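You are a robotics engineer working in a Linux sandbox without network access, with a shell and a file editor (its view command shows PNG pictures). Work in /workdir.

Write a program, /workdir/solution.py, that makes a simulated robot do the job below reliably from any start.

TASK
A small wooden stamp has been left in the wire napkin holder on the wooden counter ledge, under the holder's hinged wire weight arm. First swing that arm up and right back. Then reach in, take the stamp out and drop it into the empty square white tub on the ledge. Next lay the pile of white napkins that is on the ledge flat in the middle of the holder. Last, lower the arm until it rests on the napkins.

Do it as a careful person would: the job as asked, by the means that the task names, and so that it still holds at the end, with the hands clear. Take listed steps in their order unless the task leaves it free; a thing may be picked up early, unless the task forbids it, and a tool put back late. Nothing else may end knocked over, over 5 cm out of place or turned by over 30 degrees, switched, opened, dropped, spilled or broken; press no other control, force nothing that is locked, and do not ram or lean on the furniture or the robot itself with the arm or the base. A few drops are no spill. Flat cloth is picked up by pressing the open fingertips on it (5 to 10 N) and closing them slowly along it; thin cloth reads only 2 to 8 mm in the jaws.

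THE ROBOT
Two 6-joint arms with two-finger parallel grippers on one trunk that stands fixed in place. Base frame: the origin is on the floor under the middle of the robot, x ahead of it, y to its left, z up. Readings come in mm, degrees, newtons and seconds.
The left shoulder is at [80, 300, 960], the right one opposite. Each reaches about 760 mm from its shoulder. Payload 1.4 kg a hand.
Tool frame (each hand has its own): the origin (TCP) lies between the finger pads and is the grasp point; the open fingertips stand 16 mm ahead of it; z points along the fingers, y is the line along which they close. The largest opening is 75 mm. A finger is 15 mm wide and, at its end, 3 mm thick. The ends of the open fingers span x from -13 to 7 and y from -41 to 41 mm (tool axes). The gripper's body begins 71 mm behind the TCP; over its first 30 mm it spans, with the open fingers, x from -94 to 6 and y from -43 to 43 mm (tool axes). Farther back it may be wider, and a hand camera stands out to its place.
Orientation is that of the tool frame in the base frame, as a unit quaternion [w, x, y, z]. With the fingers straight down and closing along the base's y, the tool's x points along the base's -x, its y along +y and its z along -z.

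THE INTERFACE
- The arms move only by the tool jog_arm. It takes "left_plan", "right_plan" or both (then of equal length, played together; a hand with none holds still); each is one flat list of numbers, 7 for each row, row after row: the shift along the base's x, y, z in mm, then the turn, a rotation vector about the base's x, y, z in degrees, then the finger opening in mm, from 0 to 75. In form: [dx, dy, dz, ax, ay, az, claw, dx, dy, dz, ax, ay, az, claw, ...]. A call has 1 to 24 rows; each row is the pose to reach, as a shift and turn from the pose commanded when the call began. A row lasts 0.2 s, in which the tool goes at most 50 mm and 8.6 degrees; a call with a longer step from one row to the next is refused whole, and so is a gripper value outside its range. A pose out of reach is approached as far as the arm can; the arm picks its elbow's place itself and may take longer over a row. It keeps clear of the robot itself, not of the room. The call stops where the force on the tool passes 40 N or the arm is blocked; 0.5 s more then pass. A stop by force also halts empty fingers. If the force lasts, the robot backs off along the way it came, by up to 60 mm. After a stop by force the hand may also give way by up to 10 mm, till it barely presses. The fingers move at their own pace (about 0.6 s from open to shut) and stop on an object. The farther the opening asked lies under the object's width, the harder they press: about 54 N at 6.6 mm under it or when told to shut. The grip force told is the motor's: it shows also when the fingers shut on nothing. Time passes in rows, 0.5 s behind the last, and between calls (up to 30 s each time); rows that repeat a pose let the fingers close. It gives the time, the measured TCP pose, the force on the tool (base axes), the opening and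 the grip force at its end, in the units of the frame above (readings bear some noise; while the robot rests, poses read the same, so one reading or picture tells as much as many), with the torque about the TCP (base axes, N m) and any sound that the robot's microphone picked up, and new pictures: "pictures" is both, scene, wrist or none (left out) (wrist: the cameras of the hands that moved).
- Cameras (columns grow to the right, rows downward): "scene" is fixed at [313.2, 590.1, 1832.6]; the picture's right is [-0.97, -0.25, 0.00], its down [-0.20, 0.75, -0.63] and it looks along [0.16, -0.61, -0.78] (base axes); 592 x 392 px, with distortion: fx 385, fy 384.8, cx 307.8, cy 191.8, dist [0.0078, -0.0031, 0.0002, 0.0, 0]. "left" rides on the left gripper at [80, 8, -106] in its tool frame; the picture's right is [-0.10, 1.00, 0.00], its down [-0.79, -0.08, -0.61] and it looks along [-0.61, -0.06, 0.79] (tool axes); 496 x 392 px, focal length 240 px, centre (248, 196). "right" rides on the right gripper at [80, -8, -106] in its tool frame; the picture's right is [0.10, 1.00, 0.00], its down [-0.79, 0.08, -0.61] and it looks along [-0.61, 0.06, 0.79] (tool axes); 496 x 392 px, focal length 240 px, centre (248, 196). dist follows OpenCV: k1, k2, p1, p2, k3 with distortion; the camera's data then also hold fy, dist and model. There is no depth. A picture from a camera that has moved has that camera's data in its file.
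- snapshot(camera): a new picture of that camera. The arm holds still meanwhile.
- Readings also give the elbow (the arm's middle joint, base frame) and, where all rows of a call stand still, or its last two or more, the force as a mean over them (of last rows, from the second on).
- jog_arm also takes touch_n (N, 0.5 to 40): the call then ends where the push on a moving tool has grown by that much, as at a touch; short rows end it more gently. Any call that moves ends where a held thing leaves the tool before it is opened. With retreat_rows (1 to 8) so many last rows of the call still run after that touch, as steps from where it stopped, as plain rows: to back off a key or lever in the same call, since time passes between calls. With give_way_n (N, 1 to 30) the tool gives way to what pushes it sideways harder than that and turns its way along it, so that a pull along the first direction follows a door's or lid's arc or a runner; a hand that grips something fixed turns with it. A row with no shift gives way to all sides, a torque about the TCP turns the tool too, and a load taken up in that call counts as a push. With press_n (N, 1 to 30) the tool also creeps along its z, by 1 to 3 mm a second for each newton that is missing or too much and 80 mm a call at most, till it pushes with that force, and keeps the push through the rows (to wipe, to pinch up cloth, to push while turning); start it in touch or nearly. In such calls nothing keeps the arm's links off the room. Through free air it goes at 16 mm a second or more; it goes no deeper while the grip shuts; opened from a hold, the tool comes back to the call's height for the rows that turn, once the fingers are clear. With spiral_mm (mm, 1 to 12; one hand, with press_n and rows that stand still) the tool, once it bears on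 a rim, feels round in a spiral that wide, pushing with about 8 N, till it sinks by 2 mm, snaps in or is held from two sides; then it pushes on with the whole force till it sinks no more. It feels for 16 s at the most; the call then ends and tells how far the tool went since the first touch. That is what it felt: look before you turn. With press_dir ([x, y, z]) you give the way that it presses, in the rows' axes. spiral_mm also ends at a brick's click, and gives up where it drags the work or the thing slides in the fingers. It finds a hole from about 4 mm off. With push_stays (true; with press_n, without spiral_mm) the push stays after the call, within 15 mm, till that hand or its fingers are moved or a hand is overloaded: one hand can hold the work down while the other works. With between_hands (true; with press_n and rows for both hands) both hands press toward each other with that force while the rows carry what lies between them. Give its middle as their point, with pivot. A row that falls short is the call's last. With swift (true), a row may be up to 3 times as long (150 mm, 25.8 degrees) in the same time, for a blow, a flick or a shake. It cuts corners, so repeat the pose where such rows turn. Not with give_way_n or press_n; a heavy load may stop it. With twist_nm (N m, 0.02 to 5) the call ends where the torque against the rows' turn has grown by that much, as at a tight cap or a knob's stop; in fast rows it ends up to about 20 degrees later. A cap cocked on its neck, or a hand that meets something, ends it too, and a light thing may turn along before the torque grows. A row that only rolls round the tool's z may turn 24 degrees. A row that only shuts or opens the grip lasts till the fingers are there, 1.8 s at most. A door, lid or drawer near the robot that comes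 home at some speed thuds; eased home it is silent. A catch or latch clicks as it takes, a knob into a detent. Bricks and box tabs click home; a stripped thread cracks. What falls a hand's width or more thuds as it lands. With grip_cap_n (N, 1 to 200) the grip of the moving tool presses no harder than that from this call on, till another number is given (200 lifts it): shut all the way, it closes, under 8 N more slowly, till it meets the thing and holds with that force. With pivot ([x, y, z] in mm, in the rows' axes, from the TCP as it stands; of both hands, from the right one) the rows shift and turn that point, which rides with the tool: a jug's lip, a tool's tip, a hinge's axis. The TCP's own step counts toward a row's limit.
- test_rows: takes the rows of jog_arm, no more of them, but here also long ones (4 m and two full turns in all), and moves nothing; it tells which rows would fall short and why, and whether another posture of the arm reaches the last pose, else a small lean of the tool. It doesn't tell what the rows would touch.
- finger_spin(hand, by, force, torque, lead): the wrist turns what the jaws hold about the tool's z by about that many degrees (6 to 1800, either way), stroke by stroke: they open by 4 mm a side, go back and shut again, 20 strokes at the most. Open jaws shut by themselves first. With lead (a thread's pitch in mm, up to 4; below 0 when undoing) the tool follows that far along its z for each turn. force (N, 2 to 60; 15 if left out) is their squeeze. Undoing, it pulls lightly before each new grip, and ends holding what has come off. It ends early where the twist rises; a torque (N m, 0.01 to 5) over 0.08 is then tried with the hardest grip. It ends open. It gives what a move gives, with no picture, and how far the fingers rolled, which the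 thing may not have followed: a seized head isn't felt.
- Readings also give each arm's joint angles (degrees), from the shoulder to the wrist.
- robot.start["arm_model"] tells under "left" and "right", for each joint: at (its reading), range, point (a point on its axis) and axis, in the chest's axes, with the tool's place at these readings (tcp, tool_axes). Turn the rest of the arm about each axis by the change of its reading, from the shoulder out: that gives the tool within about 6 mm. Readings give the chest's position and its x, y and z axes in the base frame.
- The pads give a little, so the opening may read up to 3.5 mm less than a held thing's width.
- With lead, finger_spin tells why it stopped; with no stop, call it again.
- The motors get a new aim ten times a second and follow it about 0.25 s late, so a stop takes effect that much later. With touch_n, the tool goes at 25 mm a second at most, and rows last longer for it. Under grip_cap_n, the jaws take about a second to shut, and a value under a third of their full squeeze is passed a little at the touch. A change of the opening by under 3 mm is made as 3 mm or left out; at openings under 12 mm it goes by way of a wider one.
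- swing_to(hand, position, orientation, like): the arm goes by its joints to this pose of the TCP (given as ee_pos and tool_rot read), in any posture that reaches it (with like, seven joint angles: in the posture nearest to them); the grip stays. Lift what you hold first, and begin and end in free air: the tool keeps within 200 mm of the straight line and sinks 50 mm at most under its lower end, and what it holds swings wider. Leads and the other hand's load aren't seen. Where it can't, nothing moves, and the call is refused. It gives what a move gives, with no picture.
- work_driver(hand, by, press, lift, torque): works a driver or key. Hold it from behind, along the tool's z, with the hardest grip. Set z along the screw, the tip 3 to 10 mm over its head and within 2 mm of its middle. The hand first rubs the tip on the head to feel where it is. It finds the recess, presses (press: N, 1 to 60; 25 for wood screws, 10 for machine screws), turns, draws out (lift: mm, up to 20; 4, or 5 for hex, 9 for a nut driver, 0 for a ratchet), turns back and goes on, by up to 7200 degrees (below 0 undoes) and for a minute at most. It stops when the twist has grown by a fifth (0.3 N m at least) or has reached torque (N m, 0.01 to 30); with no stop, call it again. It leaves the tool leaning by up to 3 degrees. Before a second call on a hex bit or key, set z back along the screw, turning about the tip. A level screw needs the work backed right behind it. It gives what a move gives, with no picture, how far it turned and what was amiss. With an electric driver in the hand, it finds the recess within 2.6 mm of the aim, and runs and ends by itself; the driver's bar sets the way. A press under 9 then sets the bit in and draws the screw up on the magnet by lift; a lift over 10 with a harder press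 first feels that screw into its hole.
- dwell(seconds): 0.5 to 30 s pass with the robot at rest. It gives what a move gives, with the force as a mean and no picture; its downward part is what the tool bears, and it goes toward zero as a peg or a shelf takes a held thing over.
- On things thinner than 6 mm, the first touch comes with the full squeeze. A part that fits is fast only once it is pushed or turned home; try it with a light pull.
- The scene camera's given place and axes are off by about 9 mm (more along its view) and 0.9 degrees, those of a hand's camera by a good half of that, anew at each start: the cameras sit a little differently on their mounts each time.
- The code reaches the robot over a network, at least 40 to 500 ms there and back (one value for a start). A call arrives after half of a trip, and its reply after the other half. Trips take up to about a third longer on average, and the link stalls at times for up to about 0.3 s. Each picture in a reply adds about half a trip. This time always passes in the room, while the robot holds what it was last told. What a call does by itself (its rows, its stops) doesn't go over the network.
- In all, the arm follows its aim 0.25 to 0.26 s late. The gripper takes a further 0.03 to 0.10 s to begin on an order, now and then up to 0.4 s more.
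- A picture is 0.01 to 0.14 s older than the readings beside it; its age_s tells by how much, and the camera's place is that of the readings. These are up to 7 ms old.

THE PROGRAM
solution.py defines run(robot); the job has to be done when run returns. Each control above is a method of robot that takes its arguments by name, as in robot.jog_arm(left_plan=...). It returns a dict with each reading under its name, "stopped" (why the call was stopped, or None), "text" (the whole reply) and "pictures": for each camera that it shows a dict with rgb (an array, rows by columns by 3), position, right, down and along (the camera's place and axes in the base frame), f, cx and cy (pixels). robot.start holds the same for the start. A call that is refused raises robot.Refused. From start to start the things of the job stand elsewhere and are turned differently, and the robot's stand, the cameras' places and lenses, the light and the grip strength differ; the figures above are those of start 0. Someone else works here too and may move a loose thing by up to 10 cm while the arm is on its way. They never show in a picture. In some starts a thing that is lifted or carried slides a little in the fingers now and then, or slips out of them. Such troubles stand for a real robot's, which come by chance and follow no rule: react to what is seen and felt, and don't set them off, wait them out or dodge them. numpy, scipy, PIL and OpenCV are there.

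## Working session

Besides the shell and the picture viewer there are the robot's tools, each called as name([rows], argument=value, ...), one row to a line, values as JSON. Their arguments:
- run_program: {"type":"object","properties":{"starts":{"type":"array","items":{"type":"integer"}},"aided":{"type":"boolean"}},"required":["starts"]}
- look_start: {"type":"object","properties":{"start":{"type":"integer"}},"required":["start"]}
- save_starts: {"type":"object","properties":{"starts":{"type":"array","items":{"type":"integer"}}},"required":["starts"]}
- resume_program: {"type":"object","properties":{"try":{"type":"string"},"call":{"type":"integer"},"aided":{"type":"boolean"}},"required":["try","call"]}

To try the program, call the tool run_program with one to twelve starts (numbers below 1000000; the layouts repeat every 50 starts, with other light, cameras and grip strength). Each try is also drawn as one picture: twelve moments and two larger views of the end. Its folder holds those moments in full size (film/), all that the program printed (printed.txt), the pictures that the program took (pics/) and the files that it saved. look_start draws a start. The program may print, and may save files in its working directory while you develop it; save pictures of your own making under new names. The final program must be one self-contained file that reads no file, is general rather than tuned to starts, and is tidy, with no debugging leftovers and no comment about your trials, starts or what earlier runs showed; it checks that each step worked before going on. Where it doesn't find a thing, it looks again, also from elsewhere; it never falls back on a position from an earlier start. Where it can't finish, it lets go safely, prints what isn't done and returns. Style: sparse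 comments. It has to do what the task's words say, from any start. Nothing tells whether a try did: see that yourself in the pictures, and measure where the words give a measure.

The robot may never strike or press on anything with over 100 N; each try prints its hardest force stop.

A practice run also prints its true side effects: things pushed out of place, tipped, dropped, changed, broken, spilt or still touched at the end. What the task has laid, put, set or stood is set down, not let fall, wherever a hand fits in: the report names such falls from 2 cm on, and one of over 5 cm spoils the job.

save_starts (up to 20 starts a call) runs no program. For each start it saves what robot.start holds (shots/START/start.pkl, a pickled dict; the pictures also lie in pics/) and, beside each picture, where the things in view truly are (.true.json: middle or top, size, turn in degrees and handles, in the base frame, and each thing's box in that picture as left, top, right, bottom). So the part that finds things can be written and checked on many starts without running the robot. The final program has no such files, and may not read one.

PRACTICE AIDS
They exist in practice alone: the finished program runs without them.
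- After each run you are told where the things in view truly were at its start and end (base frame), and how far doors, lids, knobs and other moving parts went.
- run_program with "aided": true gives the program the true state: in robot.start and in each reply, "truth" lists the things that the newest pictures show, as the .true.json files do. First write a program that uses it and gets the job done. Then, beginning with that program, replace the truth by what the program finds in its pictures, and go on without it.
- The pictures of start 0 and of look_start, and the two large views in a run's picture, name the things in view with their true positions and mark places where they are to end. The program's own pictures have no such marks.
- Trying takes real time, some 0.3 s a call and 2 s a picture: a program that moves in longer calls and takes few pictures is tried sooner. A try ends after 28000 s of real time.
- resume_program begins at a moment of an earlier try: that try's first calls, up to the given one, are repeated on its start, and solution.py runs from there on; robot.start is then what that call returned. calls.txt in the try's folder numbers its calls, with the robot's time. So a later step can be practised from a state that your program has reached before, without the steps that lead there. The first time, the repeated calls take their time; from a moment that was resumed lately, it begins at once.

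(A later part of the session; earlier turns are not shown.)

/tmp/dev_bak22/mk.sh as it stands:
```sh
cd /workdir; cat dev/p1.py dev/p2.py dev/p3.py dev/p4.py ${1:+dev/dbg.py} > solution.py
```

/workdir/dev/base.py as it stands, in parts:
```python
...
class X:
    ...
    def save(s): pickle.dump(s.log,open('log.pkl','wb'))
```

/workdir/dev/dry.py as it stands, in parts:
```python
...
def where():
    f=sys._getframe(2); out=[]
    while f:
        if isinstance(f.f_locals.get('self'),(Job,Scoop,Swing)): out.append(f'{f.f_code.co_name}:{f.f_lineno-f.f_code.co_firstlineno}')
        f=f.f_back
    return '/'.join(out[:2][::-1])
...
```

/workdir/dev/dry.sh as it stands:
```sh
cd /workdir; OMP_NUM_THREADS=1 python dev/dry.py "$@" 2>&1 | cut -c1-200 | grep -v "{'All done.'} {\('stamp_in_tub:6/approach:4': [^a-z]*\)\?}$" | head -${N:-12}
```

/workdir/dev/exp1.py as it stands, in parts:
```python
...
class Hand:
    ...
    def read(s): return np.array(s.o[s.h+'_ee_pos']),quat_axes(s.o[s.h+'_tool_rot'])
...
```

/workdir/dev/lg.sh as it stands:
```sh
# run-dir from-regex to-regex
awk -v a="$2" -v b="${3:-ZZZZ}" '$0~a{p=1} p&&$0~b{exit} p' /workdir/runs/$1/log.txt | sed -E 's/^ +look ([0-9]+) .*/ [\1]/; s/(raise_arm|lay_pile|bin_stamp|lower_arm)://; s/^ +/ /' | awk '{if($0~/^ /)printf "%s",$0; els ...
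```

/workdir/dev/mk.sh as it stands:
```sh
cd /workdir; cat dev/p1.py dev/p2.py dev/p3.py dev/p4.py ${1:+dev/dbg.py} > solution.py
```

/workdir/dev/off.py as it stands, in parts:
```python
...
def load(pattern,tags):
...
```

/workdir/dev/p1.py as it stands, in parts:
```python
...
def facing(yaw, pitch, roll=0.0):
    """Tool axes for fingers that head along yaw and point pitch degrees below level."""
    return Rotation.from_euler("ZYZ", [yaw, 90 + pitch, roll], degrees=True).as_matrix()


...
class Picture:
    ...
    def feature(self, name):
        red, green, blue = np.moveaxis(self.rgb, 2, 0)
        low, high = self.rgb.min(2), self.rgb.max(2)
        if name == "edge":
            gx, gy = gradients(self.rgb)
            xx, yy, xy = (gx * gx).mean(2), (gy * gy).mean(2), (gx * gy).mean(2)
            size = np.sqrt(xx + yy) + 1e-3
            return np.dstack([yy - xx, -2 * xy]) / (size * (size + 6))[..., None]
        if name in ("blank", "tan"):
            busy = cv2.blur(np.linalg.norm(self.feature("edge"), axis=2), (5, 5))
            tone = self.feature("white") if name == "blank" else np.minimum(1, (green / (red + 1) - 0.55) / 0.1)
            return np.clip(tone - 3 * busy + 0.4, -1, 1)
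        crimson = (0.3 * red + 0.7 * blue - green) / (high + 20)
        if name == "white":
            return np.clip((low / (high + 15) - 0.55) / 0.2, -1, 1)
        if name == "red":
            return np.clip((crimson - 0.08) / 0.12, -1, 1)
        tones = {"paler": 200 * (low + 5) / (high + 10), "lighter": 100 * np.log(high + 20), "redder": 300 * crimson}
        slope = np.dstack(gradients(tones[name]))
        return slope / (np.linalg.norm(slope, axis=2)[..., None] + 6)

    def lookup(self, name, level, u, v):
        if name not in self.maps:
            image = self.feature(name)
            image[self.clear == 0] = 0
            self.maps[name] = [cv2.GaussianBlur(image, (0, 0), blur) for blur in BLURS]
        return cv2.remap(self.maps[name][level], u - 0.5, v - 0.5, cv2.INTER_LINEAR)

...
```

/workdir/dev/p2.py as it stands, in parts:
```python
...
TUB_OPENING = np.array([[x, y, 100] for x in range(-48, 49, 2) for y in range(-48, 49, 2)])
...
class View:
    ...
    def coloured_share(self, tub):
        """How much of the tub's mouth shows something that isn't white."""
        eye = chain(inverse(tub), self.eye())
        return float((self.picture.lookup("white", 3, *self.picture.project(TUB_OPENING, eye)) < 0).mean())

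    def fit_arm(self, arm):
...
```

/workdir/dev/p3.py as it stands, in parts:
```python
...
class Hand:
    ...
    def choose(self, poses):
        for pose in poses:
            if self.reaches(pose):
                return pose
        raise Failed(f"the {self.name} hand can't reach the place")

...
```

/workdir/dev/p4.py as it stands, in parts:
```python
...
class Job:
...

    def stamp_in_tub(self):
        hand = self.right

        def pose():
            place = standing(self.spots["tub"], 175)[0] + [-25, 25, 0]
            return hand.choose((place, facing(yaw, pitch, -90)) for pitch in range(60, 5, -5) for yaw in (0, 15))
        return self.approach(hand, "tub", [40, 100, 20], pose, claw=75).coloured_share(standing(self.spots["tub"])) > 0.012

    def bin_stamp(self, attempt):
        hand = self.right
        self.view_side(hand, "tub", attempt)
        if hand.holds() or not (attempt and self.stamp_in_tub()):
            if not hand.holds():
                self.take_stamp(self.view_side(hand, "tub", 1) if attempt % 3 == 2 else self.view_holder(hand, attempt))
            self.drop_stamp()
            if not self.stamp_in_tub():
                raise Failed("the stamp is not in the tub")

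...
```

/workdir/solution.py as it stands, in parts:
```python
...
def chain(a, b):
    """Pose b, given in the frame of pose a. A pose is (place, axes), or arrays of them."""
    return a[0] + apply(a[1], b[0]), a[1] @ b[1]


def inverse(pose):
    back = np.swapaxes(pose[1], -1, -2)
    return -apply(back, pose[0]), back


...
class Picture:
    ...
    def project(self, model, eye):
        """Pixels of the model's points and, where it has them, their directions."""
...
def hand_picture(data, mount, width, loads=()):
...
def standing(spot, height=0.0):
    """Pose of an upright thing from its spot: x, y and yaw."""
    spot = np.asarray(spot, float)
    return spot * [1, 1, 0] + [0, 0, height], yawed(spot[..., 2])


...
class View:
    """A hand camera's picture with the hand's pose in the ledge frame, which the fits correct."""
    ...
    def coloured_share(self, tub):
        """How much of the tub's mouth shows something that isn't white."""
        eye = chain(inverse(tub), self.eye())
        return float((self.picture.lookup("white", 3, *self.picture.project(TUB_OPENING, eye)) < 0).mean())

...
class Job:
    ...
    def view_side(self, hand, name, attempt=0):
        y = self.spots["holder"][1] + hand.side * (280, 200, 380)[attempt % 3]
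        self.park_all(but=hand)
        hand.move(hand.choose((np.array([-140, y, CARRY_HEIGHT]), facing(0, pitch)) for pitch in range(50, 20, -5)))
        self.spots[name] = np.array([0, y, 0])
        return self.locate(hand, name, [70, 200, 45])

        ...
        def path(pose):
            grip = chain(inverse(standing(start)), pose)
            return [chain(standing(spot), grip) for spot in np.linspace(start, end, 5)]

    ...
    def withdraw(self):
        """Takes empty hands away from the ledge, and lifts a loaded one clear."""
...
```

```bash
cd /workdir && cat > dev/s2.py <<'E'
import sys,pickle,numpy as np,cv2
sys.path.insert(0,'/workdir')
from solution import *
R=pickle.load(open('/tmp/tubs.pkl','rb'))
def sample(r,half=48):
    P=np.array([[x, y, 100] for x in range(-half, half+1, 2) for y in range(-half, half+1, 2)])
    v=View(hand_picture(r['pic'],r['mt'],r['width']),r['pose'],r['mt'])
    eye=chain(inverse(standing(r['spot'])),v.eye()); u,w=v.picture.project(P,eye)
    rgb=cv2.remap(cv2.GaussianBlur(v.picture.rgb,(0,0),1.2),u-.5,w-.5,cv2.INTER_LINEAR)[0]
    ok=cv2.remap(v.picture.clear,u-.5,w-.5,cv2.INTER_NEAREST)[0]>0
    return v,rgb,ok
rows=[]
for r in R:
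    v,rgb,ok=sample(r); old=v.coloured_share(standing(r['spot'])); m=[old]
    for half in (48,44):
        v,rgb,ok=sample(r,half)
        warm=(rgb[:,0]-rgb[:,2])/(rgb.max(1)+20); warm=np.where(ok,warm-np.median(warm[ok]),0)
        m+=[(warm>t).mean() for t in (0.08,0.12,0.16,0.2)]
    rows.append(m)
rows=np.array(rows); np.set_printoptions(precision=3,suppress=True,linewidth=160)
for kind in('in','side'):
  for full in (True,False):
    I=[i for i,r in enumerate(R) if r['kind']==kind and r['full']==full and r['q']>0.5]
    print(kind,full,len(I)); o=sorted(I,key=lambda i:rows[i,2]*(1 if full else -1))
    for i in o[:9 if kind=='in' else 3]: print('  ',R[i]['run'],R[i]['i'],'q%.2f'%R[i]['q'],rows[i])
    print('   median',np.median(rows[I],0))
E
python dev/s2.py
```

```text
in True 68
   031_start251 13 q0.84 [0.033 0.055 0.052 0.051 0.048 0.053 0.051 0.049 0.045]
   033_start328033 15 q0.79 [0.004 0.063 0.061 0.057 0.05  0.064 0.061 0.056 0.049]
   033_start328033 24 q0.79 [0.003 0.062 0.062 0.053 0.048 0.063 0.062 0.053 0.047]
   033_start328033 13 q0.88 [0.006 0.064 0.062 0.062 0.057 0.064 0.062 0.062 0.057]
   033_start328033 27 q0.79 [0.005 0.064 0.062 0.053 0.048 0.064 0.063 0.052 0.047]
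   033_start328033 21 q0.86 [0.007 0.064 0.063 0.061 0.054 0.064 0.064 0.061 0.054]
   033_start328033 18 q0.80 [0.006 0.065 0.064 0.057 0.05  0.066 0.064 0.057 0.048]
   031_start151 13 q0.88 [0.061 0.069 0.065 0.062 0.062 0.066 0.063 0.06  0.059]
   028_start233 13 q0.83 [0.05  0.072 0.069 0.067 0.065 0.073 0.07  0.068 0.066]
   median [0.062 0.095 0.091 0.086 0.079 0.111 0.105 0.099 0.089]
in False 50
   021_start78 13 q0.77 [0. 0. 0. 0. 0. 0. 0. 0. 0.]
   021_start78 17 q0.83 [0. 0. 0. 0. 0. 0. 0. 0. 0.]
   021_start78 20 q0.79 [0. 0. 0. 0. 0. 0. 0. 0. 0.]
   021_start83 13 q0.84 [0. 0. 0. 0. 0. 0. 0. 0. 0.]
   021_start83 16 q0.98 [0. 0. 0. 0. 0. 0. 0. 0. 0.]
   021_start83 20 q0.95 [0. 0. 0. 0. 0. 0. 0. 0. 0.]
   023_start128 13 q0.83 [0. 0. 0. 0. 0. 0. 0. 0. 0.]
   023_start90 13 q1.04 [0. 0. 0. 0. 0. 0. 0. 0. 0.]
   023_start91 13 q0.82 [0. 0. 0. 0. 0. 0. 0. 0. 0.]
   median [0. 0. 0. 0. 0. 0. 0. 0. 0.]
side True 9
   024_start91 17 q1.03 [0. 0. 0. 0. 0. 0. 0. 0. 0.]
   033_start328033 17 q0.99 [0. 0. 0. 0. 0. 0. 0. 0. 0.]
   033_start328033 20 q0.91 [0.    0.005 0.    0.    0.    0.    0.    0.    0.   ]
   median [0.    0.005 0.001 0.    0.    0.    0.    0.    0.   ]
side False 107
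   019_start13 7 q1.09 [0. 0. 0. 0. 0. 0. 0. 0. 0.]
   019_start16 7 q1.07 [0. 0. 0. 0. 0. 0. 0. 0. 0.]
   019_start18 7 q1.02 [0. 0. 0. 0. 0. 0. 0. 0. 0.]
   median [0. 0. 0. 0. 0. 0. 0. 0. 0.]
```

```bash
cd /workdir && python - <<'E'
def sub(p,*pairs):
    s=open(p).read()
    for a,b in pairs:
        assert s.count(a)==1,a; s=s.replace(a,b)
    open(p,'w').write(s)
sub('dev/p1.py',('''        if name == "red":''','''        if name == "warm":
            return (red - blue) / (high + 20)
        if name == "red":'''))
sub('dev/p2.py',('''        """How much of the tub's mouth shows something that isn't white."""
        eye = chain(inverse(tub), self.eye())
        return float((self.picture.lookup("white", 3, *self.picture.project(TUB_OPENING, eye)) < 0).mean())
''','''        """How much of the tub's mouth shows something warmer in colour than the tub."""
        warmth = self.picture.lookup("warm", 2, *self.picture.project(TUB_OPENING, chain(inverse(tub), self.eye())))
        return float((warmth > max(np.median(warmth) + 0.12, 0.03)).mean())
'''))
sub('dev/p4.py',('''    def stamp_in_tub(self):
        hand = self.right
''','''    def stamp_in_tub(self, attempt):
        hand, side = self.right, (1, -1)[attempt % 2]
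'''),('''+ [-25, 25, 0]
            return hand.choose((place, facing(yaw, pitch, -90))''','''+ [-25, 25 * side, 0]
            return hand.choose((place, facing(yaw, pitch, -90 * side))'''),('> 0.012','> 0.006'),
('(attempt and self.stamp_in_tub())','(attempt and self.stamp_in_tub(attempt))'),('if not self.stamp_in_tub():','if not self.stamp_in_tub(attempt):'))
E
sh dev/mk.sh; python dev/s2.py | cut -c1-45 | head -16; sh dev/dry.sh; python dev/sm.py '0[23][0-25-9]' 1 1 | grep -E "^(fit|find)" | cut -c1-120
```

```text
in True 68
   031_start251 13 q0.84 [0.054 0.055 0.052 0
   033_start328033 15 q0.79 [0.062 0.063 0.06
   033_start328033 24 q0.79 [0.06  0.062 0.06
   033_start328033 13 q0.88 [0.062 0.064 0.06
   033_start328033 27 q0.79 [0.062 0.064 0.06
   033_start328033 21 q0.86 [0.063 0.064 0.06
   033_start328033 18 q0.80 [0.064 0.065 0.06
   031_start151 13 q0.88 [0.068 0.069 0.065 0
   028_start233 13 q0.83 [0.07  0.072 0.069 0
   median [0.091 0.095 0.091 0.086 0.079 0.11
in False 50
   021_start78 13 q0.77 [0. 0. 0. 0. 0. 0. 0.
   021_start78 17 q0.83 [0. 0. 0. 0. 0. 0. 0.
   021_start78 20 q0.79 [0. 0. 0. 0. 0. 0. 0.
   021_start83 13 q0.84 [0. 0. 0. 0. 0. 0. 0.
fit holder survey:10 16 [59, 60, 60] 75 97
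fit holder raise_arm:2 31 [80, 83, 91] 96 108
find stamp raise_arm:2 28 [41, 47, 52] 79 96
fit holder raise_arm:9 56 [97, 98, 100] 108 120
fit_arm raise_arm:14 8 [55, 60, 63] 65 70
fit_arm raise_arm:20 8 [60, 61, 62] 65 70
fit tub bin_stamp:2 50 [80, 95, 97] 108 123
fit holder bin_stamp:5/take_stamp:10 33 [75, 82, 83] 96 112
find stamp bin_stamp:5/take_stamp:10 33 [0, 8, 46] 80 98
fit holder bin_stamp:5/take_stamp:12 29 [90, 92, 94] 105 122
find stamp bin_stamp:5/take_stamp:12 29 [47, 54, 55] 86 106
fit tub bin_stamp:6/drop_stamp:6 45 [53, 56, 60] 79 106
fit tub bin_stamp:7/stamp_in_tub:6 41 [52, 63, 66] 85 99
fit pile lay_pile:4 44 [40, 45, 50] 106 114
fit pile lay_pile:5/slide_to_edge:8 123 [55, 85, 92] 104 117
fit pile lay_pile:5/slide_to_edge:16/drag:20 10 [86, 90, 91] 96 109
fit pile lay_pile:6/take_pile:8 40 [106, 106, 107] 111 117
fit holder lay_pile:8 40 [72, 74, 77] 84 100
fit holder lay_pile:10/centre_pile:3/pile_in_holder:1 42 [72, 74, 76] 82 92
find pile lay_pile:10/centre_pile:3/pile_in_holder:1 42 [81, 83, 84] 90 98
fit holder lower_arm:2 43 [69, 73, 74] 81 93
fit holder lower_arm:3 54 [66, 68, 68] 74 88
fit_arm lower_arm:5 55 [21, 39, 39] 62 76
fit holder lower_arm:11 7 [73, 73, 73] 80 89
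fit_arm lower_arm:11 7 [66, 67, 69] 69 80
fit holder check_pile:1/pile_in_holder:1 40 [70, 71, 72] 81 90
find pile check_pile:1/pile_in_holder:1 40 [72, 73, 76] 82 91
fit pile lay_pile:5/slide_to_edge:14/drag:20 5 [94, 100, 105] 105 111
fit holder lay_pile:3/pile_in_holder:1 3 [110, 111, 113] 111 113
find pile lay_pile:3/pile_in_holder:1 3 [22, 24, 31] 24 31
fit holder survey:5/view_from_both_sides:7 72 [50, 52, 53] 80 102
fit holder survey:8/view_from_both_sides:7 52 [58, 60, 61] 76 92
fit_arm raise_arm:13 19 [52, 56, 56] 64 74
fit_arm raise_arm:19 19 [54, 57, 57] 61 72
fit pile lay_pile:5/slide_to_edge:16/drag:18 37 [70, 71, 71] 80 93
fit pile lay_pile:6/take_pile:11/pile_stays:1 33 [77, 87, 87] 96 107
fit holder lower_arm:10 17 [74, 75, 76] 81 85
fit_arm lower_arm:10 17 [58, 59, 59] 70 83
fit tub bin_stamp:3/stamp_in_tub:6 6 [77, 79, 83] 84 98
fit pile lay_pile:5/slide_to_edge:14/drag:18 20 [71, 73, 75] 85 104
fit holder raise_arm:1 16 [87, 88, 92] 96 109
find stamp raise_arm:1 16 [42, 47, 52] 67 82
fit holder raise_arm:6 32 [93, 94, 98] 109 117
fit_arm raise_arm:6 16 [57, 57, 57] 64 84
fit_arm raise_arm:7 16 [53, 59, 60] 69 82
fit holder bin_stamp:5 16 [86, 87, 90] 99 105
find stamp bin_stamp:5 32 [23, 24, 26] 54 87
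fit holder bin_stamp:5/take_stamp:4 16 [96, 96, 97] 103 110
find stamp bin_stamp:5/take_stamp:4 32 [11, 12, 15] 60 93
fit holder lower_arm:7 32 [59, 62, 67] 78 92
fit_arm lower_arm:8 32 [53, 55, 56] 64 86
fit holder lower_arm:9 16 [71, 74, 74] 83 88
fit_arm lower_arm:9 16 [59, 60, 61] 68 79
fit_arm raise_arm:3 3 [46, 48, 49] 48 49
```

```bash
cd /workdir && sh dev/mk.sh d && cat >> solution.py <<'E'

_sit=Job.stamp_in_tub
def _both(s,a):
    r=[_sit(s,0)]; s.withdraw(); s.view_side(s.right,'tub',1); r.append(_sit(s,1)); print(r); return all(r)
Job.stamp_in_tub=_both
Job.lay_pile=Job.lower_arm=Job.check_pile=lambda s,a:None
E
```

```text
(no output)
```

run_program(starts=[328033,221,251], aided=true)

```text
start 328033: the program ran to its end; ended at 150 s after 68 calls; force stops 0; side effects: none; picture: runs/034_start328033/film.png
truly, at the start (base frame, mm): napkin weight arm middle [610.0, 91.0, 1038.0], turned to 32.1 degrees (shut 0.0, open 130.0); loyalty stamp middle [602.0, 81.0, 1003.0], turned 4.0 degrees; plastic tub middle [614.0, -147.0, 1005.0], turned 57.0 degrees; napkin pile middle [577.0, 415.0, 963.0], turned 36.0 degrees; wire napkin holder middle [604.0, 91.0, 1000.0], turned 4.0 degrees; vinegar bottle middle [726.0, 266.0, 988.0], turned -51.0 degrees; oil bottle middle [755.0, 355.0, 952.0], turned 4.0 degrees; tip tin middle [715.0, 504.0, 922.0], turned -46.0 degrees; salmon tin middle [807.0, 240.0, 957.0], turned -18.0 degrees; salmon tin middle [807.0, 240.0, 996.0], turned -28.0 degrees; salmon tin middle [807.0, 240.0, 1035.0], turned -53.0 degrees; sauce bottle middle [837.0, 337.0, 977.0], turned -46.0 degrees
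truly, at the end (base frame, mm): napkin weight arm middle [689.0, 96.0, 1099.0], turned to 120.4 degrees (shut 0.0, open 130.0); plastic tub middle [612.0, -151.0, 1005.0], turned 58.0 degrees; napkin pile middle [577.0, 415.0, 963.0], turned 36.0 degrees; wire napkin holder middle [607.0, 90.0, 1000.0], turned 4.0 degrees; vinegar bottle middle [726.0, 266.0, 988.0], turned -51.0 degrees
truly, parts that move: napkin weight arm turns from 0 (shut) to 130 (open) degrees: 32.1 at the start, 32.1 to 120.5 on the way, 120.4 at the end
[True, True]
All done.

start 221: the program ran to its end; ended at 135 s after 66 calls; force stops 0; side effects: none; picture: runs/034_start221/film.png
truly, at the start (base frame, mm): napkin weight arm middle [538.0, -71.0, 1040.0], turned to 32.1 degrees (shut 0.0, open 130.0); loyalty stamp middle [529.0, -81.0, 1005.0], turned -5.0 degrees; plastic tub middle [487.0, -434.0, 1007.0], turned -123.0 degrees; napkin pile middle [566.0, 223.0, 965.0], turned -95.0 degrees; wire napkin holder middle [532.0, -71.0, 1002.0], turned -5.0 degrees; tip tin middle [702.0, 322.0, 924.0], turned -55.0 degrees; vinegar bottle middle [678.0, 85.0, 990.0], turned -60.0 degrees; oil bottle middle [720.0, 168.0, 954.0], turned -5.0 degrees
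truly, at the end (base frame, mm): napkin weight arm middle [617.0, -75.0, 1101.0], turned to 120.3 degrees (shut 0.0, open 130.0); loyalty stamp middle [476.0, -439.0, 995.0], turned 7.0 degrees; plastic tub middle [483.0, -437.0, 1007.0], turned -122.0 degrees; napkin pile middle [566.0, 223.0, 965.0], turned -95.0 degrees; wire napkin holder middle [535.0, -69.0, 1002.0], turned -4.0 degrees; tip tin middle [702.0, 322.0, 924.0], turned -55.0 degrees; vinegar bottle middle [678.0, 85.0, 990.0], turned -60.0 degrees
truly, parts that move: napkin weight arm turns from 0 (shut) to 130 (open) degrees: 32.1 at the start, 32.1 to 120.3 on the way, 120.3 at the end
[True, True]
All done.

start 251: the program ran to its end; ended at 151 s after 70 calls; force stops 0; side effects: none; picture: runs/034_start251/film.png
truly, at the start (base frame, mm): napkin weight arm middle [598.0, 106.0, 1030.0], turned to 32.1 degrees (shut 0.0, open 130.0); loyalty stamp middle [590.0, 95.0, 994.0], turned 6.0 degrees; plastic tub middle [619.0, -88.0, 996.0], turned -57.0 degrees; napkin pile middle [524.0, 392.0, 954.0], turned 84.0 degrees; wire napkin holder middle [592.0, 106.0, 991.0], turned 6.0 degrees; vinegar bottle middle [706.0, 285.0, 979.0], turned -49.0 degrees; oil bottle middle [732.0, 375.0, 943.0], turned 6.0 degrees; tip tin middle [687.0, 522.0, 913.0], turned -44.0 degrees
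truly, at the end (base frame, mm): napkin weight arm middle [675.0, 114.0, 1090.0], turned to 121.6 degrees (shut 0.0, open 130.0); loyalty stamp middle [609.0, -92.0, 984.0], turned 12.0 degrees; plastic tub middle [616.0, -90.0, 996.0], turned -57.0 degrees; napkin pile middle [524.0, 392.0, 954.0], turned 84.0 degrees; wire napkin holder middle [592.0, 105.0, 991.0], turned 6.0 degrees; vinegar bottle middle [706.0, 285.0, 979.0], turned -49.0 degrees
truly, parts that move: napkin weight arm turns from 0 (shut) to 130 (open) degrees: 32.1 at the start, 32.1 to 121.7 on the way, 121.6 at the end
[True, True]
All done.
```

```bash
cd /workdir && sh dev/mk.sh && for s in 328033 221 251; do echo == $s; awk '/stamp_in_tub/{p=1} p' runs/034_start$s/log.txt | sed -E 's/bin_stamp:[0-9]+\///; s/ t0//g; s/err \([^)]*\) //' | grep -v look | cut -c1-110; done
```

```text
== 328033
R stamp_in_tub:6/approach:4 (-31 -230 174) p45 lag (-0.1 0.9 0.5) w75.0
   fit tub (-6.4 -253 55) q 0.87
   share 0.07
R withdraw:9 (-65 -240 210) p44 lag (-1.0 -0.3 -1.7) w75.0
R withdraw:10 (-109 -240 179) p44 lag (-0.8 -0.5 -0.6) w75.0
R withdraw:12/park_all:5 (-298 -388 180) p48 lag (-0.9 0.2 -1.3) w75.0
R view_side:3 (-140 -217 177) p50 lag (0.4 0.6 1.5) w75.0
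   fit tub (-9.2 -258 54) q 0.96
R stamp_in_tub:6/approach:4 (-31 -282 174) p49 lag (-3.1 -0.8 1.3) w75.0
   fit tub (-9.2 -255 53) q 0.59
   share 0.05
R finish:7/park_all:5 (-301 -387 183) p50 lag (-0.3 -0.4 -0.7) w75.0
== 221
R stamp_in_tub:6/approach:4 (-41 -334 177) p60 lag (-2.1 0.3 -2.1) w74.9
   fit tub (-20 -358 63) q 0.91
   share 0.09
R withdraw:9 (-70 -337 221) p58 lag (2.9 1.6 -4.3) w74.9
R withdraw:10 (-109 -335 177) p61 lag (-0.6 -0.6 0.5) w74.9
R withdraw:12/park_all:5 (-187 -237 168) p50 lag (0.5 0.7 0.2) w74.9
R view_side:3 (-141 -185 179) p50 lag (0.5 0.4 -1.0) w74.9
   fit tub (-21 -357 63) q 1.14
R stamp_in_tub:6/approach:4 (-46 -381 176) p60 lag (-0.1 -0.3 -1.2) w74.9
   fit tub (-22 -362 61) q 0.72
   share 0.09
R finish:7/park_all:5 (-184 -236 171) p50 lag (0.4 0.3 -0.1) w74.9
== 251
R stamp_in_tub:6/approach:4 (-19.3 -192 173) p41 lag (-0.0 1.3 2.3) w74.9
   fit tub (4.0 -215 117) q 0.82
   share 0.09
R withdraw:9 (-52 -200 204) p42 lag (-1.3 -1.1 1.1) w74.9
R withdraw:10 (-110 -199 179) p43 lag (-0.1 -1.7 -0.9) w74.9
R withdraw:12/park_all:5 (-299 -400 182) p51 lag (0.3 0.3 -2.0) w74.9
R view_side:3 (-141 -219 178) p50 lag (0.8 0.5 0.3) w74.9
   fit tub (3.5 -215 117) q 1.00
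R stamp_in_tub:6/approach:4 (-13.7 -249 174) p49 lag (-2.4 -1.7 1.3) w74.9
   fit tub (4.9 -214 26) q 0.53
   share 0.09
R finish:7/park_all:5 (-294 -400 189) p53 lag (0.4 0.5 1.5) w74.9
```

```bash
cd /workdir && sh dev/mk.sh && cp solution.py /tmp/final_v3.py && grep -c "_wrap\|truth\|pickle" solution.py; tail -8 solution.py
```

```text
0

def run(robot):
    job = Job(robot)
    undone = job.work(job.survey, job.raise_arm, job.bin_stamp, job.lay_pile, job.lower_arm)
    if not undone and job.work(job.check_pile):
        undone = job.work(job.raise_arm, job.lay_pile, job.lower_arm, job.check_pile)
    job.finish()
    print("Not done: " + ", ".join(step.__name__.replace("_", " ") for step in undone) if undone else "All done.")
```

run_program(starts=[700133,701201,702324,703445,704508,705613,706718,707839,708947,709004,710146,711236], aided=false)

```text
start 700133: the program ran to its end; ended at 308 s after 150 calls; force stops 0; side effects: none; picture: runs/035_start700133/film.png
truly, at the start (base frame, mm): napkin weight arm middle [610.0, 91.0, 1038.0], turned to 32.1 degrees (shut 0.0, open 130.0); loyalty stamp middle [602.0, 81.0, 1003.0], turned 4.0 degrees; plastic tub middle [614.0, -147.0, 1005.0], turned 57.0 degrees; napkin pile middle [577.0, 415.0, 963.0], turned 36.0 degrees; wire napkin holder middle [604.0, 91.0, 1000.0], turned 4.0 degrees; vinegar bottle middle [726.0, 266.0, 988.0], turned -51.0 degrees; oil bottle middle [755.0, 355.0, 952.0], turned 4.0 degrees; tip tin middle [715.0, 504.0, 922.0], turned -46.0 degrees; salmon tin middle [807.0, 240.0, 918.0], turned -21.0 degrees; salmon tin middle [808.0, 240.0, 879.0], turned -62.0 degrees; salmon tin middle [807.0, 240.0, 957.0], turned -18.0 degrees; salmon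 tin middle [807.0, 240.0, 996.0], turned -28.0 degrees; salmon tin middle [807.0, 240.0, 1035.0], turned -53.0 degrees; sauce bottle middle [837.0, 337.0, 977.0], turned -46.0 degrees
truly, at the end (base frame, mm): napkin weight arm middle [623.0, 90.0, 1007.0], turned to 5.8 degrees (shut 0.0, open 130.0); loyalty stamp middle [599.0, -151.0, 993.0], turned -13.0 degrees; plastic tub middle [604.0, -162.0, 1005.0], turned 61.0 degrees; napkin pile middle [617.0, 91.0, 977.0], turned 2.0 degrees; wire napkin holder middle [614.0, 89.0, 1000.0], turned 3.0 degrees; vinegar bottle middle [726.0, 266.0, 988.0], turned -51.0 degrees
truly, parts that move: napkin weight arm turns from 0 (shut) to 130 (open) degrees: 32.1 at the start, 5.8 to 121.7 on the way, 5.8 at the end
All done.

start 701201: the program ran to its end; ended at 270 s after 138 calls; force stops 0; side effects: none; picture: runs/035_start701201/film.png
truly, at the start (base frame, mm): napkin weight arm middle [598.0, 106.0, 1030.0], turned to 32.1 degrees (shut 0.0, open 130.0); loyalty stamp middle [590.0, 95.0, 994.0], turned 6.0 degrees; plastic tub middle [619.0, -88.0, 996.0], turned -57.0 degrees; napkin pile middle [524.0, 392.0, 954.0], turned 84.0 degrees; wire napkin holder middle [592.0, 106.0, 991.0], turned 6.0 degrees; vinegar bottle middle [706.0, 285.0, 979.0], turned -49.0 degrees; oil bottle middle [732.0, 375.0, 943.0], turned 6.0 degrees; tip tin middle [687.0, 522.0, 913.0], turned -44.0 degrees
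truly, at the end (base frame, mm): napkin weight arm middle [606.0, 106.0, 998.0], turned to 5.8 degrees (shut 0.0, open 130.0); loyalty stamp middle [609.0, -95.0, 984.0], turned 0.0 degrees; plastic tub middle [617.0, -89.0, 996.0], turned -57.0 degrees; napkin pile middle [598.0, 106.0, 968.0], turned 95.0 degrees; wire napkin holder middle [596.0, 105.0, 991.0], turned 6.0 degrees; vinegar bottle middle [706.0, 285.0, 979.0], turned -49.0 degrees
truly, parts that move: napkin weight arm turns from 0 (shut) to 130 (open) degrees: 32.1 at the start, 5.8 to 121.4 on the way, 5.8 at the end
All done.

start 702324: the program ran to its end; ended at 280 s after 141 calls; force stops 0; side effects: none; picture: runs/035_start702324/film.png
truly, at the start (base frame, mm): napkin weight arm middle [590.0, 118.0, 1048.0], turned to 32.1 degrees (shut 0.0, open 130.0); loyalty stamp middle [580.0, 109.0, 1013.0], turned -7.0 degrees; plastic tub middle [569.0, -234.0, 1015.0], turned 77.0 degrees; napkin pile middle [614.0, 327.0, 973.0], turned -1.0 degrees; wire napkin holder middle [584.0, 119.0, 1010.0], turned -7.0 degrees; vinegar bottle middle [735.0, 269.0, 998.0], turned -62.0 degrees; oil bottle middle [780.0, 351.0, 962.0], turned -7.0 degrees; salmon tin middle [812.0, 228.0, 889.0], turned -73.0 degrees; salmon tin middle [810.0, 228.0, 928.0], turned -31.0 degrees; tip tin middle [769.0, 505.0, 932.0], turned -57.0 degrees; salmon tin middle [810.0, 228.0, 967.0], turned -29.0 degrees; salmon tin middle [811.0, 228.0, 1006.0], turned -38.0 degrees; salmon tin middle [810.0, 228.0, 1045.0], turned -64.0 degrees
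truly, at the end (base frame, mm): napkin weight arm middle [601.0, 117.0, 1017.0], turned to 5.8 degrees (shut 0.0, open 130.0); loyalty stamp middle [560.0, -240.0, 1003.0], turned -40.0 degrees; plastic tub middle [567.0, -233.0, 1015.0], turned 76.0 degrees; napkin pile middle [600.0, 118.0, 987.0], turned -9.0 degrees; wire napkin holder middle [592.0, 118.0, 1010.0], turned -7.0 degrees; one-dollar coin middle [512.0, -633.0, 966.0], turned 83.0 degrees; vinegar bottle middle [735.0, 269.0, 998.0], turned -62.0 degrees
truly, parts that move: napkin weight arm turns from 0 (shut) to 130 (open) degrees: 32.1 at the start, 5.8 to 120.4 on the way, 5.8 at the end
All done.

start 703445: the program ran to its end; ended at 317 s after 166 calls; force stops 0; side effects: none; picture: runs/035_start703445/film.png
truly, at the start (base frame, mm): napkin weight arm middle [610.0, 73.0, 1031.0], turned to 32.1 degrees (shut 0.0, open 130.0); loyalty stamp middle [602.0, 63.0, 996.0], turned 5.0 degrees; plastic tub middle [624.0, -189.0, 998.0], turned 153.0 degrees; napkin pile middle [554.0, 317.0, 956.0], turned -172.0 degrees; wire napkin holder middle [603.0, 73.0, 993.0], turned 5.0 degrees; vinegar bottle middle [719.0, 251.0, 981.0], turned -50.0 degrees; tip tin middle [702.0, 489.0, 915.0], turned -45.0 degrees; oil bottle middle [746.0, 341.0, 945.0], turned 5.0 degrees
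truly, at the end (base frame, mm): napkin weight arm middle [619.0, 71.0, 1000.0], turned to 5.8 degrees (shut 0.0, open 130.0); loyalty stamp middle [600.0, -145.0, 986.0], turned 6.0 degrees; plastic tub middle [610.0, -137.0, 998.0], turned 153.0 degrees; napkin pile middle [614.0, 67.0, 970.0], turned -176.0 degrees; wire napkin holder middle [610.0, 71.0, 993.0], turned 5.0 degrees; vinegar bottle middle [719.0, 251.0, 981.0], turned -50.0 degrees
truly, parts that move: napkin weight arm turns from 0 (shut) to 130 (open) degrees: 32.1 at the start, 5.8 to 120.5 on the way, 5.8 at the end
the napkins don't overhang the ledge
All done.

start 704508: the program ran to its end; ended at 264 s after 134 calls; force stops 0; side effects: none; picture: runs/035_start704508/film.png
truly, at the start (base frame, mm): napkin weight arm middle [594.0, 69.0, 1039.0], turned to 32.1 degrees (shut 0.0, open 130.0); loyalty stamp middle [587.0, 58.0, 1004.0], turned 6.0 degrees; plastic tub middle [642.0, -153.0, 1006.0], turned -3.0 degrees; napkin pile middle [543.0, 435.0, 964.0], turned -99.0 degrees; wire napkin holder middle [588.0, 69.0, 1001.0], turned 6.0 degrees; vinegar bottle middle [702.0, 249.0, 989.0], turned -49.0 degrees; tip tin middle [681.0, 486.0, 923.0], turned -44.0 degrees; oil bottle middle [727.0, 339.0, 953.0], turned 6.0 degrees
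truly, at the end (base frame, mm): napkin weight arm middle [604.0, 71.0, 1008.0], turned to 5.8 degrees (shut 0.0, open 130.0); plastic tub middle [641.0, -153.0, 1006.0], turned -3.0 degrees; napkin pile middle [592.0, 72.0, 978.0], turned -85.0 degrees; wire napkin holder middle [595.0, 70.0, 1001.0], turned 5.0 degrees; vinegar bottle middle [702.0, 249.0, 989.0], turned -49.0 degrees; oil bottle middle [727.0, 339.0, 953.0], turned 6.0 degrees
truly, parts that move: napkin weight arm turns from 0 (shut) to 130 (open) degrees: 32.1 at the start, 5.8 to 121.3 on the way, 5.8 at the end
All done.

start 705613: the program ran to its end; ended at 276 s after 142 calls; force stops 0; side effects: none; picture: runs/035_start705613/film.png
truly, at the start (base frame, mm): napkin weight arm middle [603.0, 62.0, 1034.0], turned to 32.1 degrees (shut 0.0, open 130.0); loyalty stamp middle [595.0, 51.0, 998.0], turned 3.0 degrees; plastic tub middle [594.0, -137.0, 1000.0], turned 168.0 degrees; napkin pile middle [607.0, 259.0, 958.0], turned 92.0 degrees; wire napkin holder middle [597.0, 62.0, 995.0], turned 3.0 degrees; vinegar bottle middle [722.0, 234.0, 983.0], turned -52.0 degrees; oil bottle middle [753.0, 322.0, 947.0], turned 3.0 degrees; salmon tin middle [803.0, 206.0, 913.0], turned -22.0 degrees; salmon tin middle [804.0, 206.0, 874.0], turned -64.0 degrees; salmon tin middle [803.0, 206.0, 952.0], turned -20.0 degrees; salmon tin middle [804.0, 206.0, 991.0], turned -29.0 degrees; salmon tin middle [803.0, 206.0, 1030.0], turned -54.0 degrees; sauce bottle middle [836.0, 302.0, 972.0], turned -47.0 degrees
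truly, at the end (base frame, mm): napkin weight arm middle [615.0, 61.0, 1002.0], turned to 5.8 degrees (shut 0.0, open 130.0); loyalty stamp middle [581.0, -144.0, 988.0], turned 15.0 degrees; plastic tub middle [594.0, -137.0, 1000.0], turned 168.0 degrees; napkin pile middle [614.0, 60.0, 972.0], turned 89.0 degrees; wire napkin holder middle [606.0, 60.0, 995.0], turned 2.0 degrees; vinegar bottle middle [722.0, 234.0, 983.0], turned -52.0 degrees
truly, parts that move: napkin weight arm turns from 0 (shut) to 130 (open) degrees: 32.1 at the start, 5.8 to 122.1 on the way, 5.8 at the end
All done.

start 706718: the program ran to its end; ended at 306 s after 148 calls; force stops 0; side effects: none; picture: runs/035_start706718/film.png
truly, at the start (base frame, mm): napkin weight arm middle [598.0, 72.0, 1043.0], turned to 32.1 degrees (shut 0.0, open 130.0); loyalty stamp middle [590.0, 61.0, 1007.0], turned 2.0 degrees; plastic tub middle [625.0, -140.0, 1009.0], turned 173.0 degrees; napkin pile middle [570.0, 335.0, 967.0], turned 62.0 degrees; wire napkin holder middle [592.0, 71.0, 1004.0], turned 2.0 degrees; vinegar bottle middle [720.0, 242.0, 992.0], turned -53.0 degrees; oil bottle middle [752.0, 330.0, 956.0], turned 2.0 degrees; tip tin middle [717.0, 480.0, 926.0], turned -48.0 degrees; salmon tin middle [801.0, 213.0, 883.0], turned -64.0 degrees; salmon tin middle [800.0, 213.0, 922.0], turned -23.0 degrees; salmon tin middle [800.0, 213.0, 961.0], turned -20.0 degrees; salmon tin middle [800.0, 213.0, 1000.0], turned -30.0 degrees; salmon tin middle [800.0, 213.0, 1039.0], turned -55.0 degrees; sauce bottle middle [834.0, 309.0, 981.0], turned -48.0 degrees
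truly, at the end (base frame, mm): napkin weight arm middle [610.0, 71.0, 1011.0], turned to 5.8 degrees (shut 0.0, open 130.0); loyalty stamp middle [613.0, -169.0, 1000.0], turned -22.0 degrees; plastic tub middle [623.0, -142.0, 1009.0], turned 173.0 degrees; napkin pile middle [598.0, 73.0, 981.0], turned 92.0 degrees; wire napkin holder middle [601.0, 71.0, 1004.0], turned 2.0 degrees; vinegar bottle middle [720.0, 242.0, 992.0], turned -53.0 degrees
truly, parts that move: napkin weight arm turns from 0 (shut) to 130 (open) degrees: 32.1 at the start, 5.8 to 121.3 on the way, 5.8 at the end
All done.

start 707839: the program ran to its end; ended at 342 s after 148 calls; force stops 0; side effects: none; picture: runs/035_start707839/film.png
truly, at the start (base frame, mm): napkin weight arm middle [571.0, -129.0, 1042.0], turned to 32.1 degrees (shut 0.0, open 130.0); loyalty stamp middle [562.0, -139.0, 1007.0], turned -5.0 degrees; plastic tub middle [515.0, -307.0, 1009.0], turned -7.0 degrees; napkin pile middle [580.0, 210.0, 967.0], turned 96.0 degrees; wire napkin holder middle [565.0, -129.0, 1004.0], turned -5.0 degrees; tip tin middle [737.0, 263.0, 926.0], turned -55.0 degrees; oil bottle middle [754.0, 110.0, 956.0], turned -5.0 degrees; vinegar bottle middle [712.0, 26.0, 992.0], turned -60.0 degrees
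truly, at the end (base frame, mm): napkin weight arm middle [581.0, -128.0, 1011.0], turned to 5.8 degrees (shut 0.0, open 130.0); loyalty stamp middle [503.0, -313.0, 997.0], turned 14.0 degrees; plastic tub middle [515.0, -307.0, 1009.0], turned -7.0 degrees; napkin pile middle [566.0, -128.0, 981.0], turned 84.0 degrees; wire napkin holder middle [571.0, -127.0, 1004.0], turned -5.0 degrees
truly, parts that move: napkin weight arm turns from 0 (shut) to 130 (open) degrees: 32.1 at the start, 5.8 to 121.7 on the way, 5.8 at the end
All done.

start 708947: the program ran to its end; ended at 322 s after 150 calls; force stops 0; side effects: none; picture: runs/035_start708947/film.png
truly, at the start (base frame, mm): napkin weight arm middle [524.0, 87.0, 1046.0], turned to 32.1 degrees (shut 0.0, open 130.0); loyalty stamp middle [516.0, 76.0, 1011.0], turned 4.0 degrees; plastic tub middle [554.0, -176.0, 1013.0], turned 84.0 degrees; napkin pile middle [519.0, 348.0, 971.0], turned -172.0 degrees; wire napkin holder middle [517.0, 87.0, 1008.0], turned 4.0 degrees; vinegar bottle middle [639.0, 262.0, 996.0], turned -51.0 degrees; oil bottle middle [668.0, 351.0, 960.0], turned 4.0 degrees; tip tin middle [629.0, 500.0, 930.0], turned -46.0 degrees; salmon tin middle [721.0, 235.0, 887.0], turned -62.0 degrees; salmon tin middle [720.0, 235.0, 926.0], turned -21.0 degrees; salmon tin middle [720.0, 235.0, 965.0], turned -18.0 degrees; salmon tin middle [721.0, 235.0, 1004.0], turned -28.0 degrees; salmon tin middle [720.0, 235.0, 1043.0], turned -53.0 degrees
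truly, at the end (base frame, mm): napkin weight arm middle [535.0, 84.0, 1015.0], turned to 5.8 degrees (shut 0.0, open 130.0); loyalty stamp middle [543.0, -186.0, 1001.0], turned 13.0 degrees; plastic tub middle [552.0, -180.0, 1013.0], turned 87.0 degrees; napkin pile middle [531.0, 86.0, 985.0], turned -178.0 degrees; wire napkin holder middle [525.0, 83.0, 1008.0], turned 3.0 degrees; vinegar bottle middle [639.0, 262.0, 996.0], turned -51.0 degrees; oil bottle middle [668.0, 351.0, 960.0], turned 4.0 degrees; salmon tin middle [721.0, 235.0, 1121.0], turned -3.0 degrees; salmon tin middle [722.0, 235.0, 1082.0], turned -86.0 degrees; salmon tin middle [720.0, 235.0, 1043.0], turned -53.0 degrees; salmon tin middle [721.0, 235.0, 1004.0], turned -28.0 degrees; tip tin middle [629.0, 500.0, 930.0], turned -46.0 degrees; salmon tin middle [720.0, 235.0, 965.0], turned -18.0 degrees; salmon tin middle [720.0, 235.0, 926.0], turned -21.0 degrees
truly, parts that move: napkin weight arm turns from 0 (shut) to 130 (open) degrees: 32.1 at the start, 5.8 to 121.3 on the way, 5.8 at the end
All done.

start 709004: the program ran to its end; ended at 416 s after 185 calls; force stops 0; side effects: none; picture: runs/035_start709004/film.png
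truly, at the start (base frame, mm): napkin weight arm middle [600.0, -9.0, 1045.0], turned to 32.1 degrees (shut 0.0, open 130.0); loyalty stamp middle [591.0, -18.0, 1010.0], turned -6.0 degrees; plastic tub middle [544.0, -250.0, 1012.0], turned -122.0 degrees; napkin pile middle [608.0, 310.0, 970.0], turned 135.0 degrees; wire napkin holder middle [594.0, -8.0, 1007.0], turned -6.0 degrees; tip tin middle [770.0, 381.0, 929.0], turned -56.0 degrees; vinegar bottle middle [742.0, 145.0, 995.0], turned -61.0 degrees
truly, at the end (base frame, mm): napkin weight arm middle [617.0, -2.0, 1014.0], turned to 5.8 degrees (shut 0.0, open 130.0); loyalty stamp middle [546.0, -254.0, 1000.0], turned 4.0 degrees; plastic tub middle [544.0, -250.0, 1012.0], turned -122.0 degrees; napkin pile middle [609.0, -7.0, 984.0], turned 176.0 degrees; wire napkin holder middle [607.0, -2.0, 1007.0], turned -4.0 degrees
truly, parts that move: napkin weight arm turns from 0 (shut) to 130 (open) degrees: 32.1 at the start, 5.8 to 119 on the way, 5.8 at the end
the fingers missed the weight arm's ball
All done.

start 710146: the program ran to its end; ended at 282 s after 145 calls; force stops 0; side effects: none; picture: runs/035_start710146/film.png
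truly, at the start (base frame, mm): napkin weight arm middle [607.0, 6.0, 1038.0], turned to 32.1 degrees (shut 0.0, open 130.0); loyalty stamp middle [598.0, -3.0, 1003.0], turned -3.0 degrees; plastic tub middle [596.0, -318.0, 1005.0], turned 3.0 degrees; napkin pile middle [583.0, 383.0, 963.0], turned 113.0 degrees; wire napkin holder middle [601.0, 6.0, 1000.0], turned -3.0 degrees; vinegar bottle middle [741.0, 167.0, 988.0], turned -58.0 degrees; tip tin middle [757.0, 405.0, 922.0], turned -53.0 degrees; oil bottle middle [780.0, 252.0, 952.0], turned -3.0 degrees
truly, at the end (base frame, mm): napkin weight arm middle [614.0, 3.0, 1007.0], turned to 5.8 degrees (shut 0.0, open 130.0); loyalty stamp middle [583.0, -320.0, 993.0], turned -18.0 degrees; plastic tub middle [596.0, -318.0, 1005.0], turned 3.0 degrees; napkin pile middle [603.0, 4.0, 977.0], turned 83.0 degrees; wire napkin holder middle [604.0, 3.0, 1000.0], turned -4.0 degrees
truly, parts that move: napkin weight arm turns from 0 (shut) to 130 (open) degrees: 32.1 at the start, 5.8 to 121.2 on the way, 5.8 at the end
All done.

start 711236: the program ran to its end; ended at 302 s after 135 calls; force stops 0; side effects: none; picture: runs/035_start711236/film.png
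truly, at the start (base frame, mm): napkin weight arm middle [569.0, -26.0, 1047.0], turned to 32.1 degrees (shut 0.0, open 130.0); loyalty stamp middle [560.0, -36.0, 1011.0], turned -4.0 degrees; plastic tub middle [539.0, -307.0, 1013.0], turned -132.0 degrees; napkin pile middle [536.0, 174.0, 971.0], turned 86.0 degrees; wire napkin holder middle [563.0, -26.0, 1009.0], turned -4.0 degrees; tip tin middle [725.0, 370.0, 931.0], turned -54.0 degrees; vinegar bottle middle [705.0, 132.0, 996.0], turned -59.0 degrees; oil bottle middle [746.0, 217.0, 961.0], turned -4.0 degrees; salmon tin middle [784.0, 96.0, 888.0], turned -70.0 degrees; salmon tin middle [782.0, 96.0, 927.0], turned -28.0 degrees; salmon tin middle [782.0, 96.0, 966.0], turned -26.0 degrees; sauce bottle middle [825.0, 188.0, 986.0], turned -54.0 degrees
truly, at the end (base frame, mm): napkin weight arm middle [578.0, -25.0, 1016.0], turned to 5.8 degrees (shut 0.0, open 130.0); loyalty stamp middle [530.0, -317.0, 1001.0], turned 13.0 degrees; plastic tub middle [535.0, -310.0, 1013.0], turned -131.0 degrees; napkin pile middle [567.0, -27.0, 985.0], turned 83.0 degrees; wire napkin holder middle [569.0, -25.0, 1009.0], turned -4.0 degrees; vinegar bottle middle [705.0, 132.0, 996.0], turned -59.0 degrees
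truly, parts that move: napkin weight arm turns from 0 (shut) to 130 (open) degrees: 32.1 at the start, 5.8 to 120.5 on the way, 5.8 at the end
All done.
```

```bash
cd /workdir && cat > dev/ends.py <<'E'
import sys,glob,json
from PIL import Image, ImageDraw
def tubpic(d):
    for f in sorted(glob.glob(f'/workdir/runs/{d}/pics/*_right.json'))[1:]:
        if abs(json.load(open(f))['right'][1])<0.45: return f[:-4]+'png'
def last(d): return sorted(glob.glob(f'/workdir/runs/{d}/pics/*.png'))[-1]
fs=[(tubpic if a[0]=='t' else last)(a[1:]) for a in sys.argv[1:]]
cols=min(3,len(fs)); o=Image.new('RGB',(372*cols,294*((len(fs)+cols-1)//cols)))
for k,f in enumerate(fs):
    i=Image.open(f).convert('RGB').rotate(180).resize((372,294)); ImageDraw.Draw(i).text((5,280),f.split('/')[-3],fill=(255,255,0)); o.paste(i,(372*(k%cols),294*(k//cols)))
o.save('/tmp/mo.png')
E
python dev/ends.py t035_start704508 e035_start703445 e035_start709004
```

```text
(no output)
```

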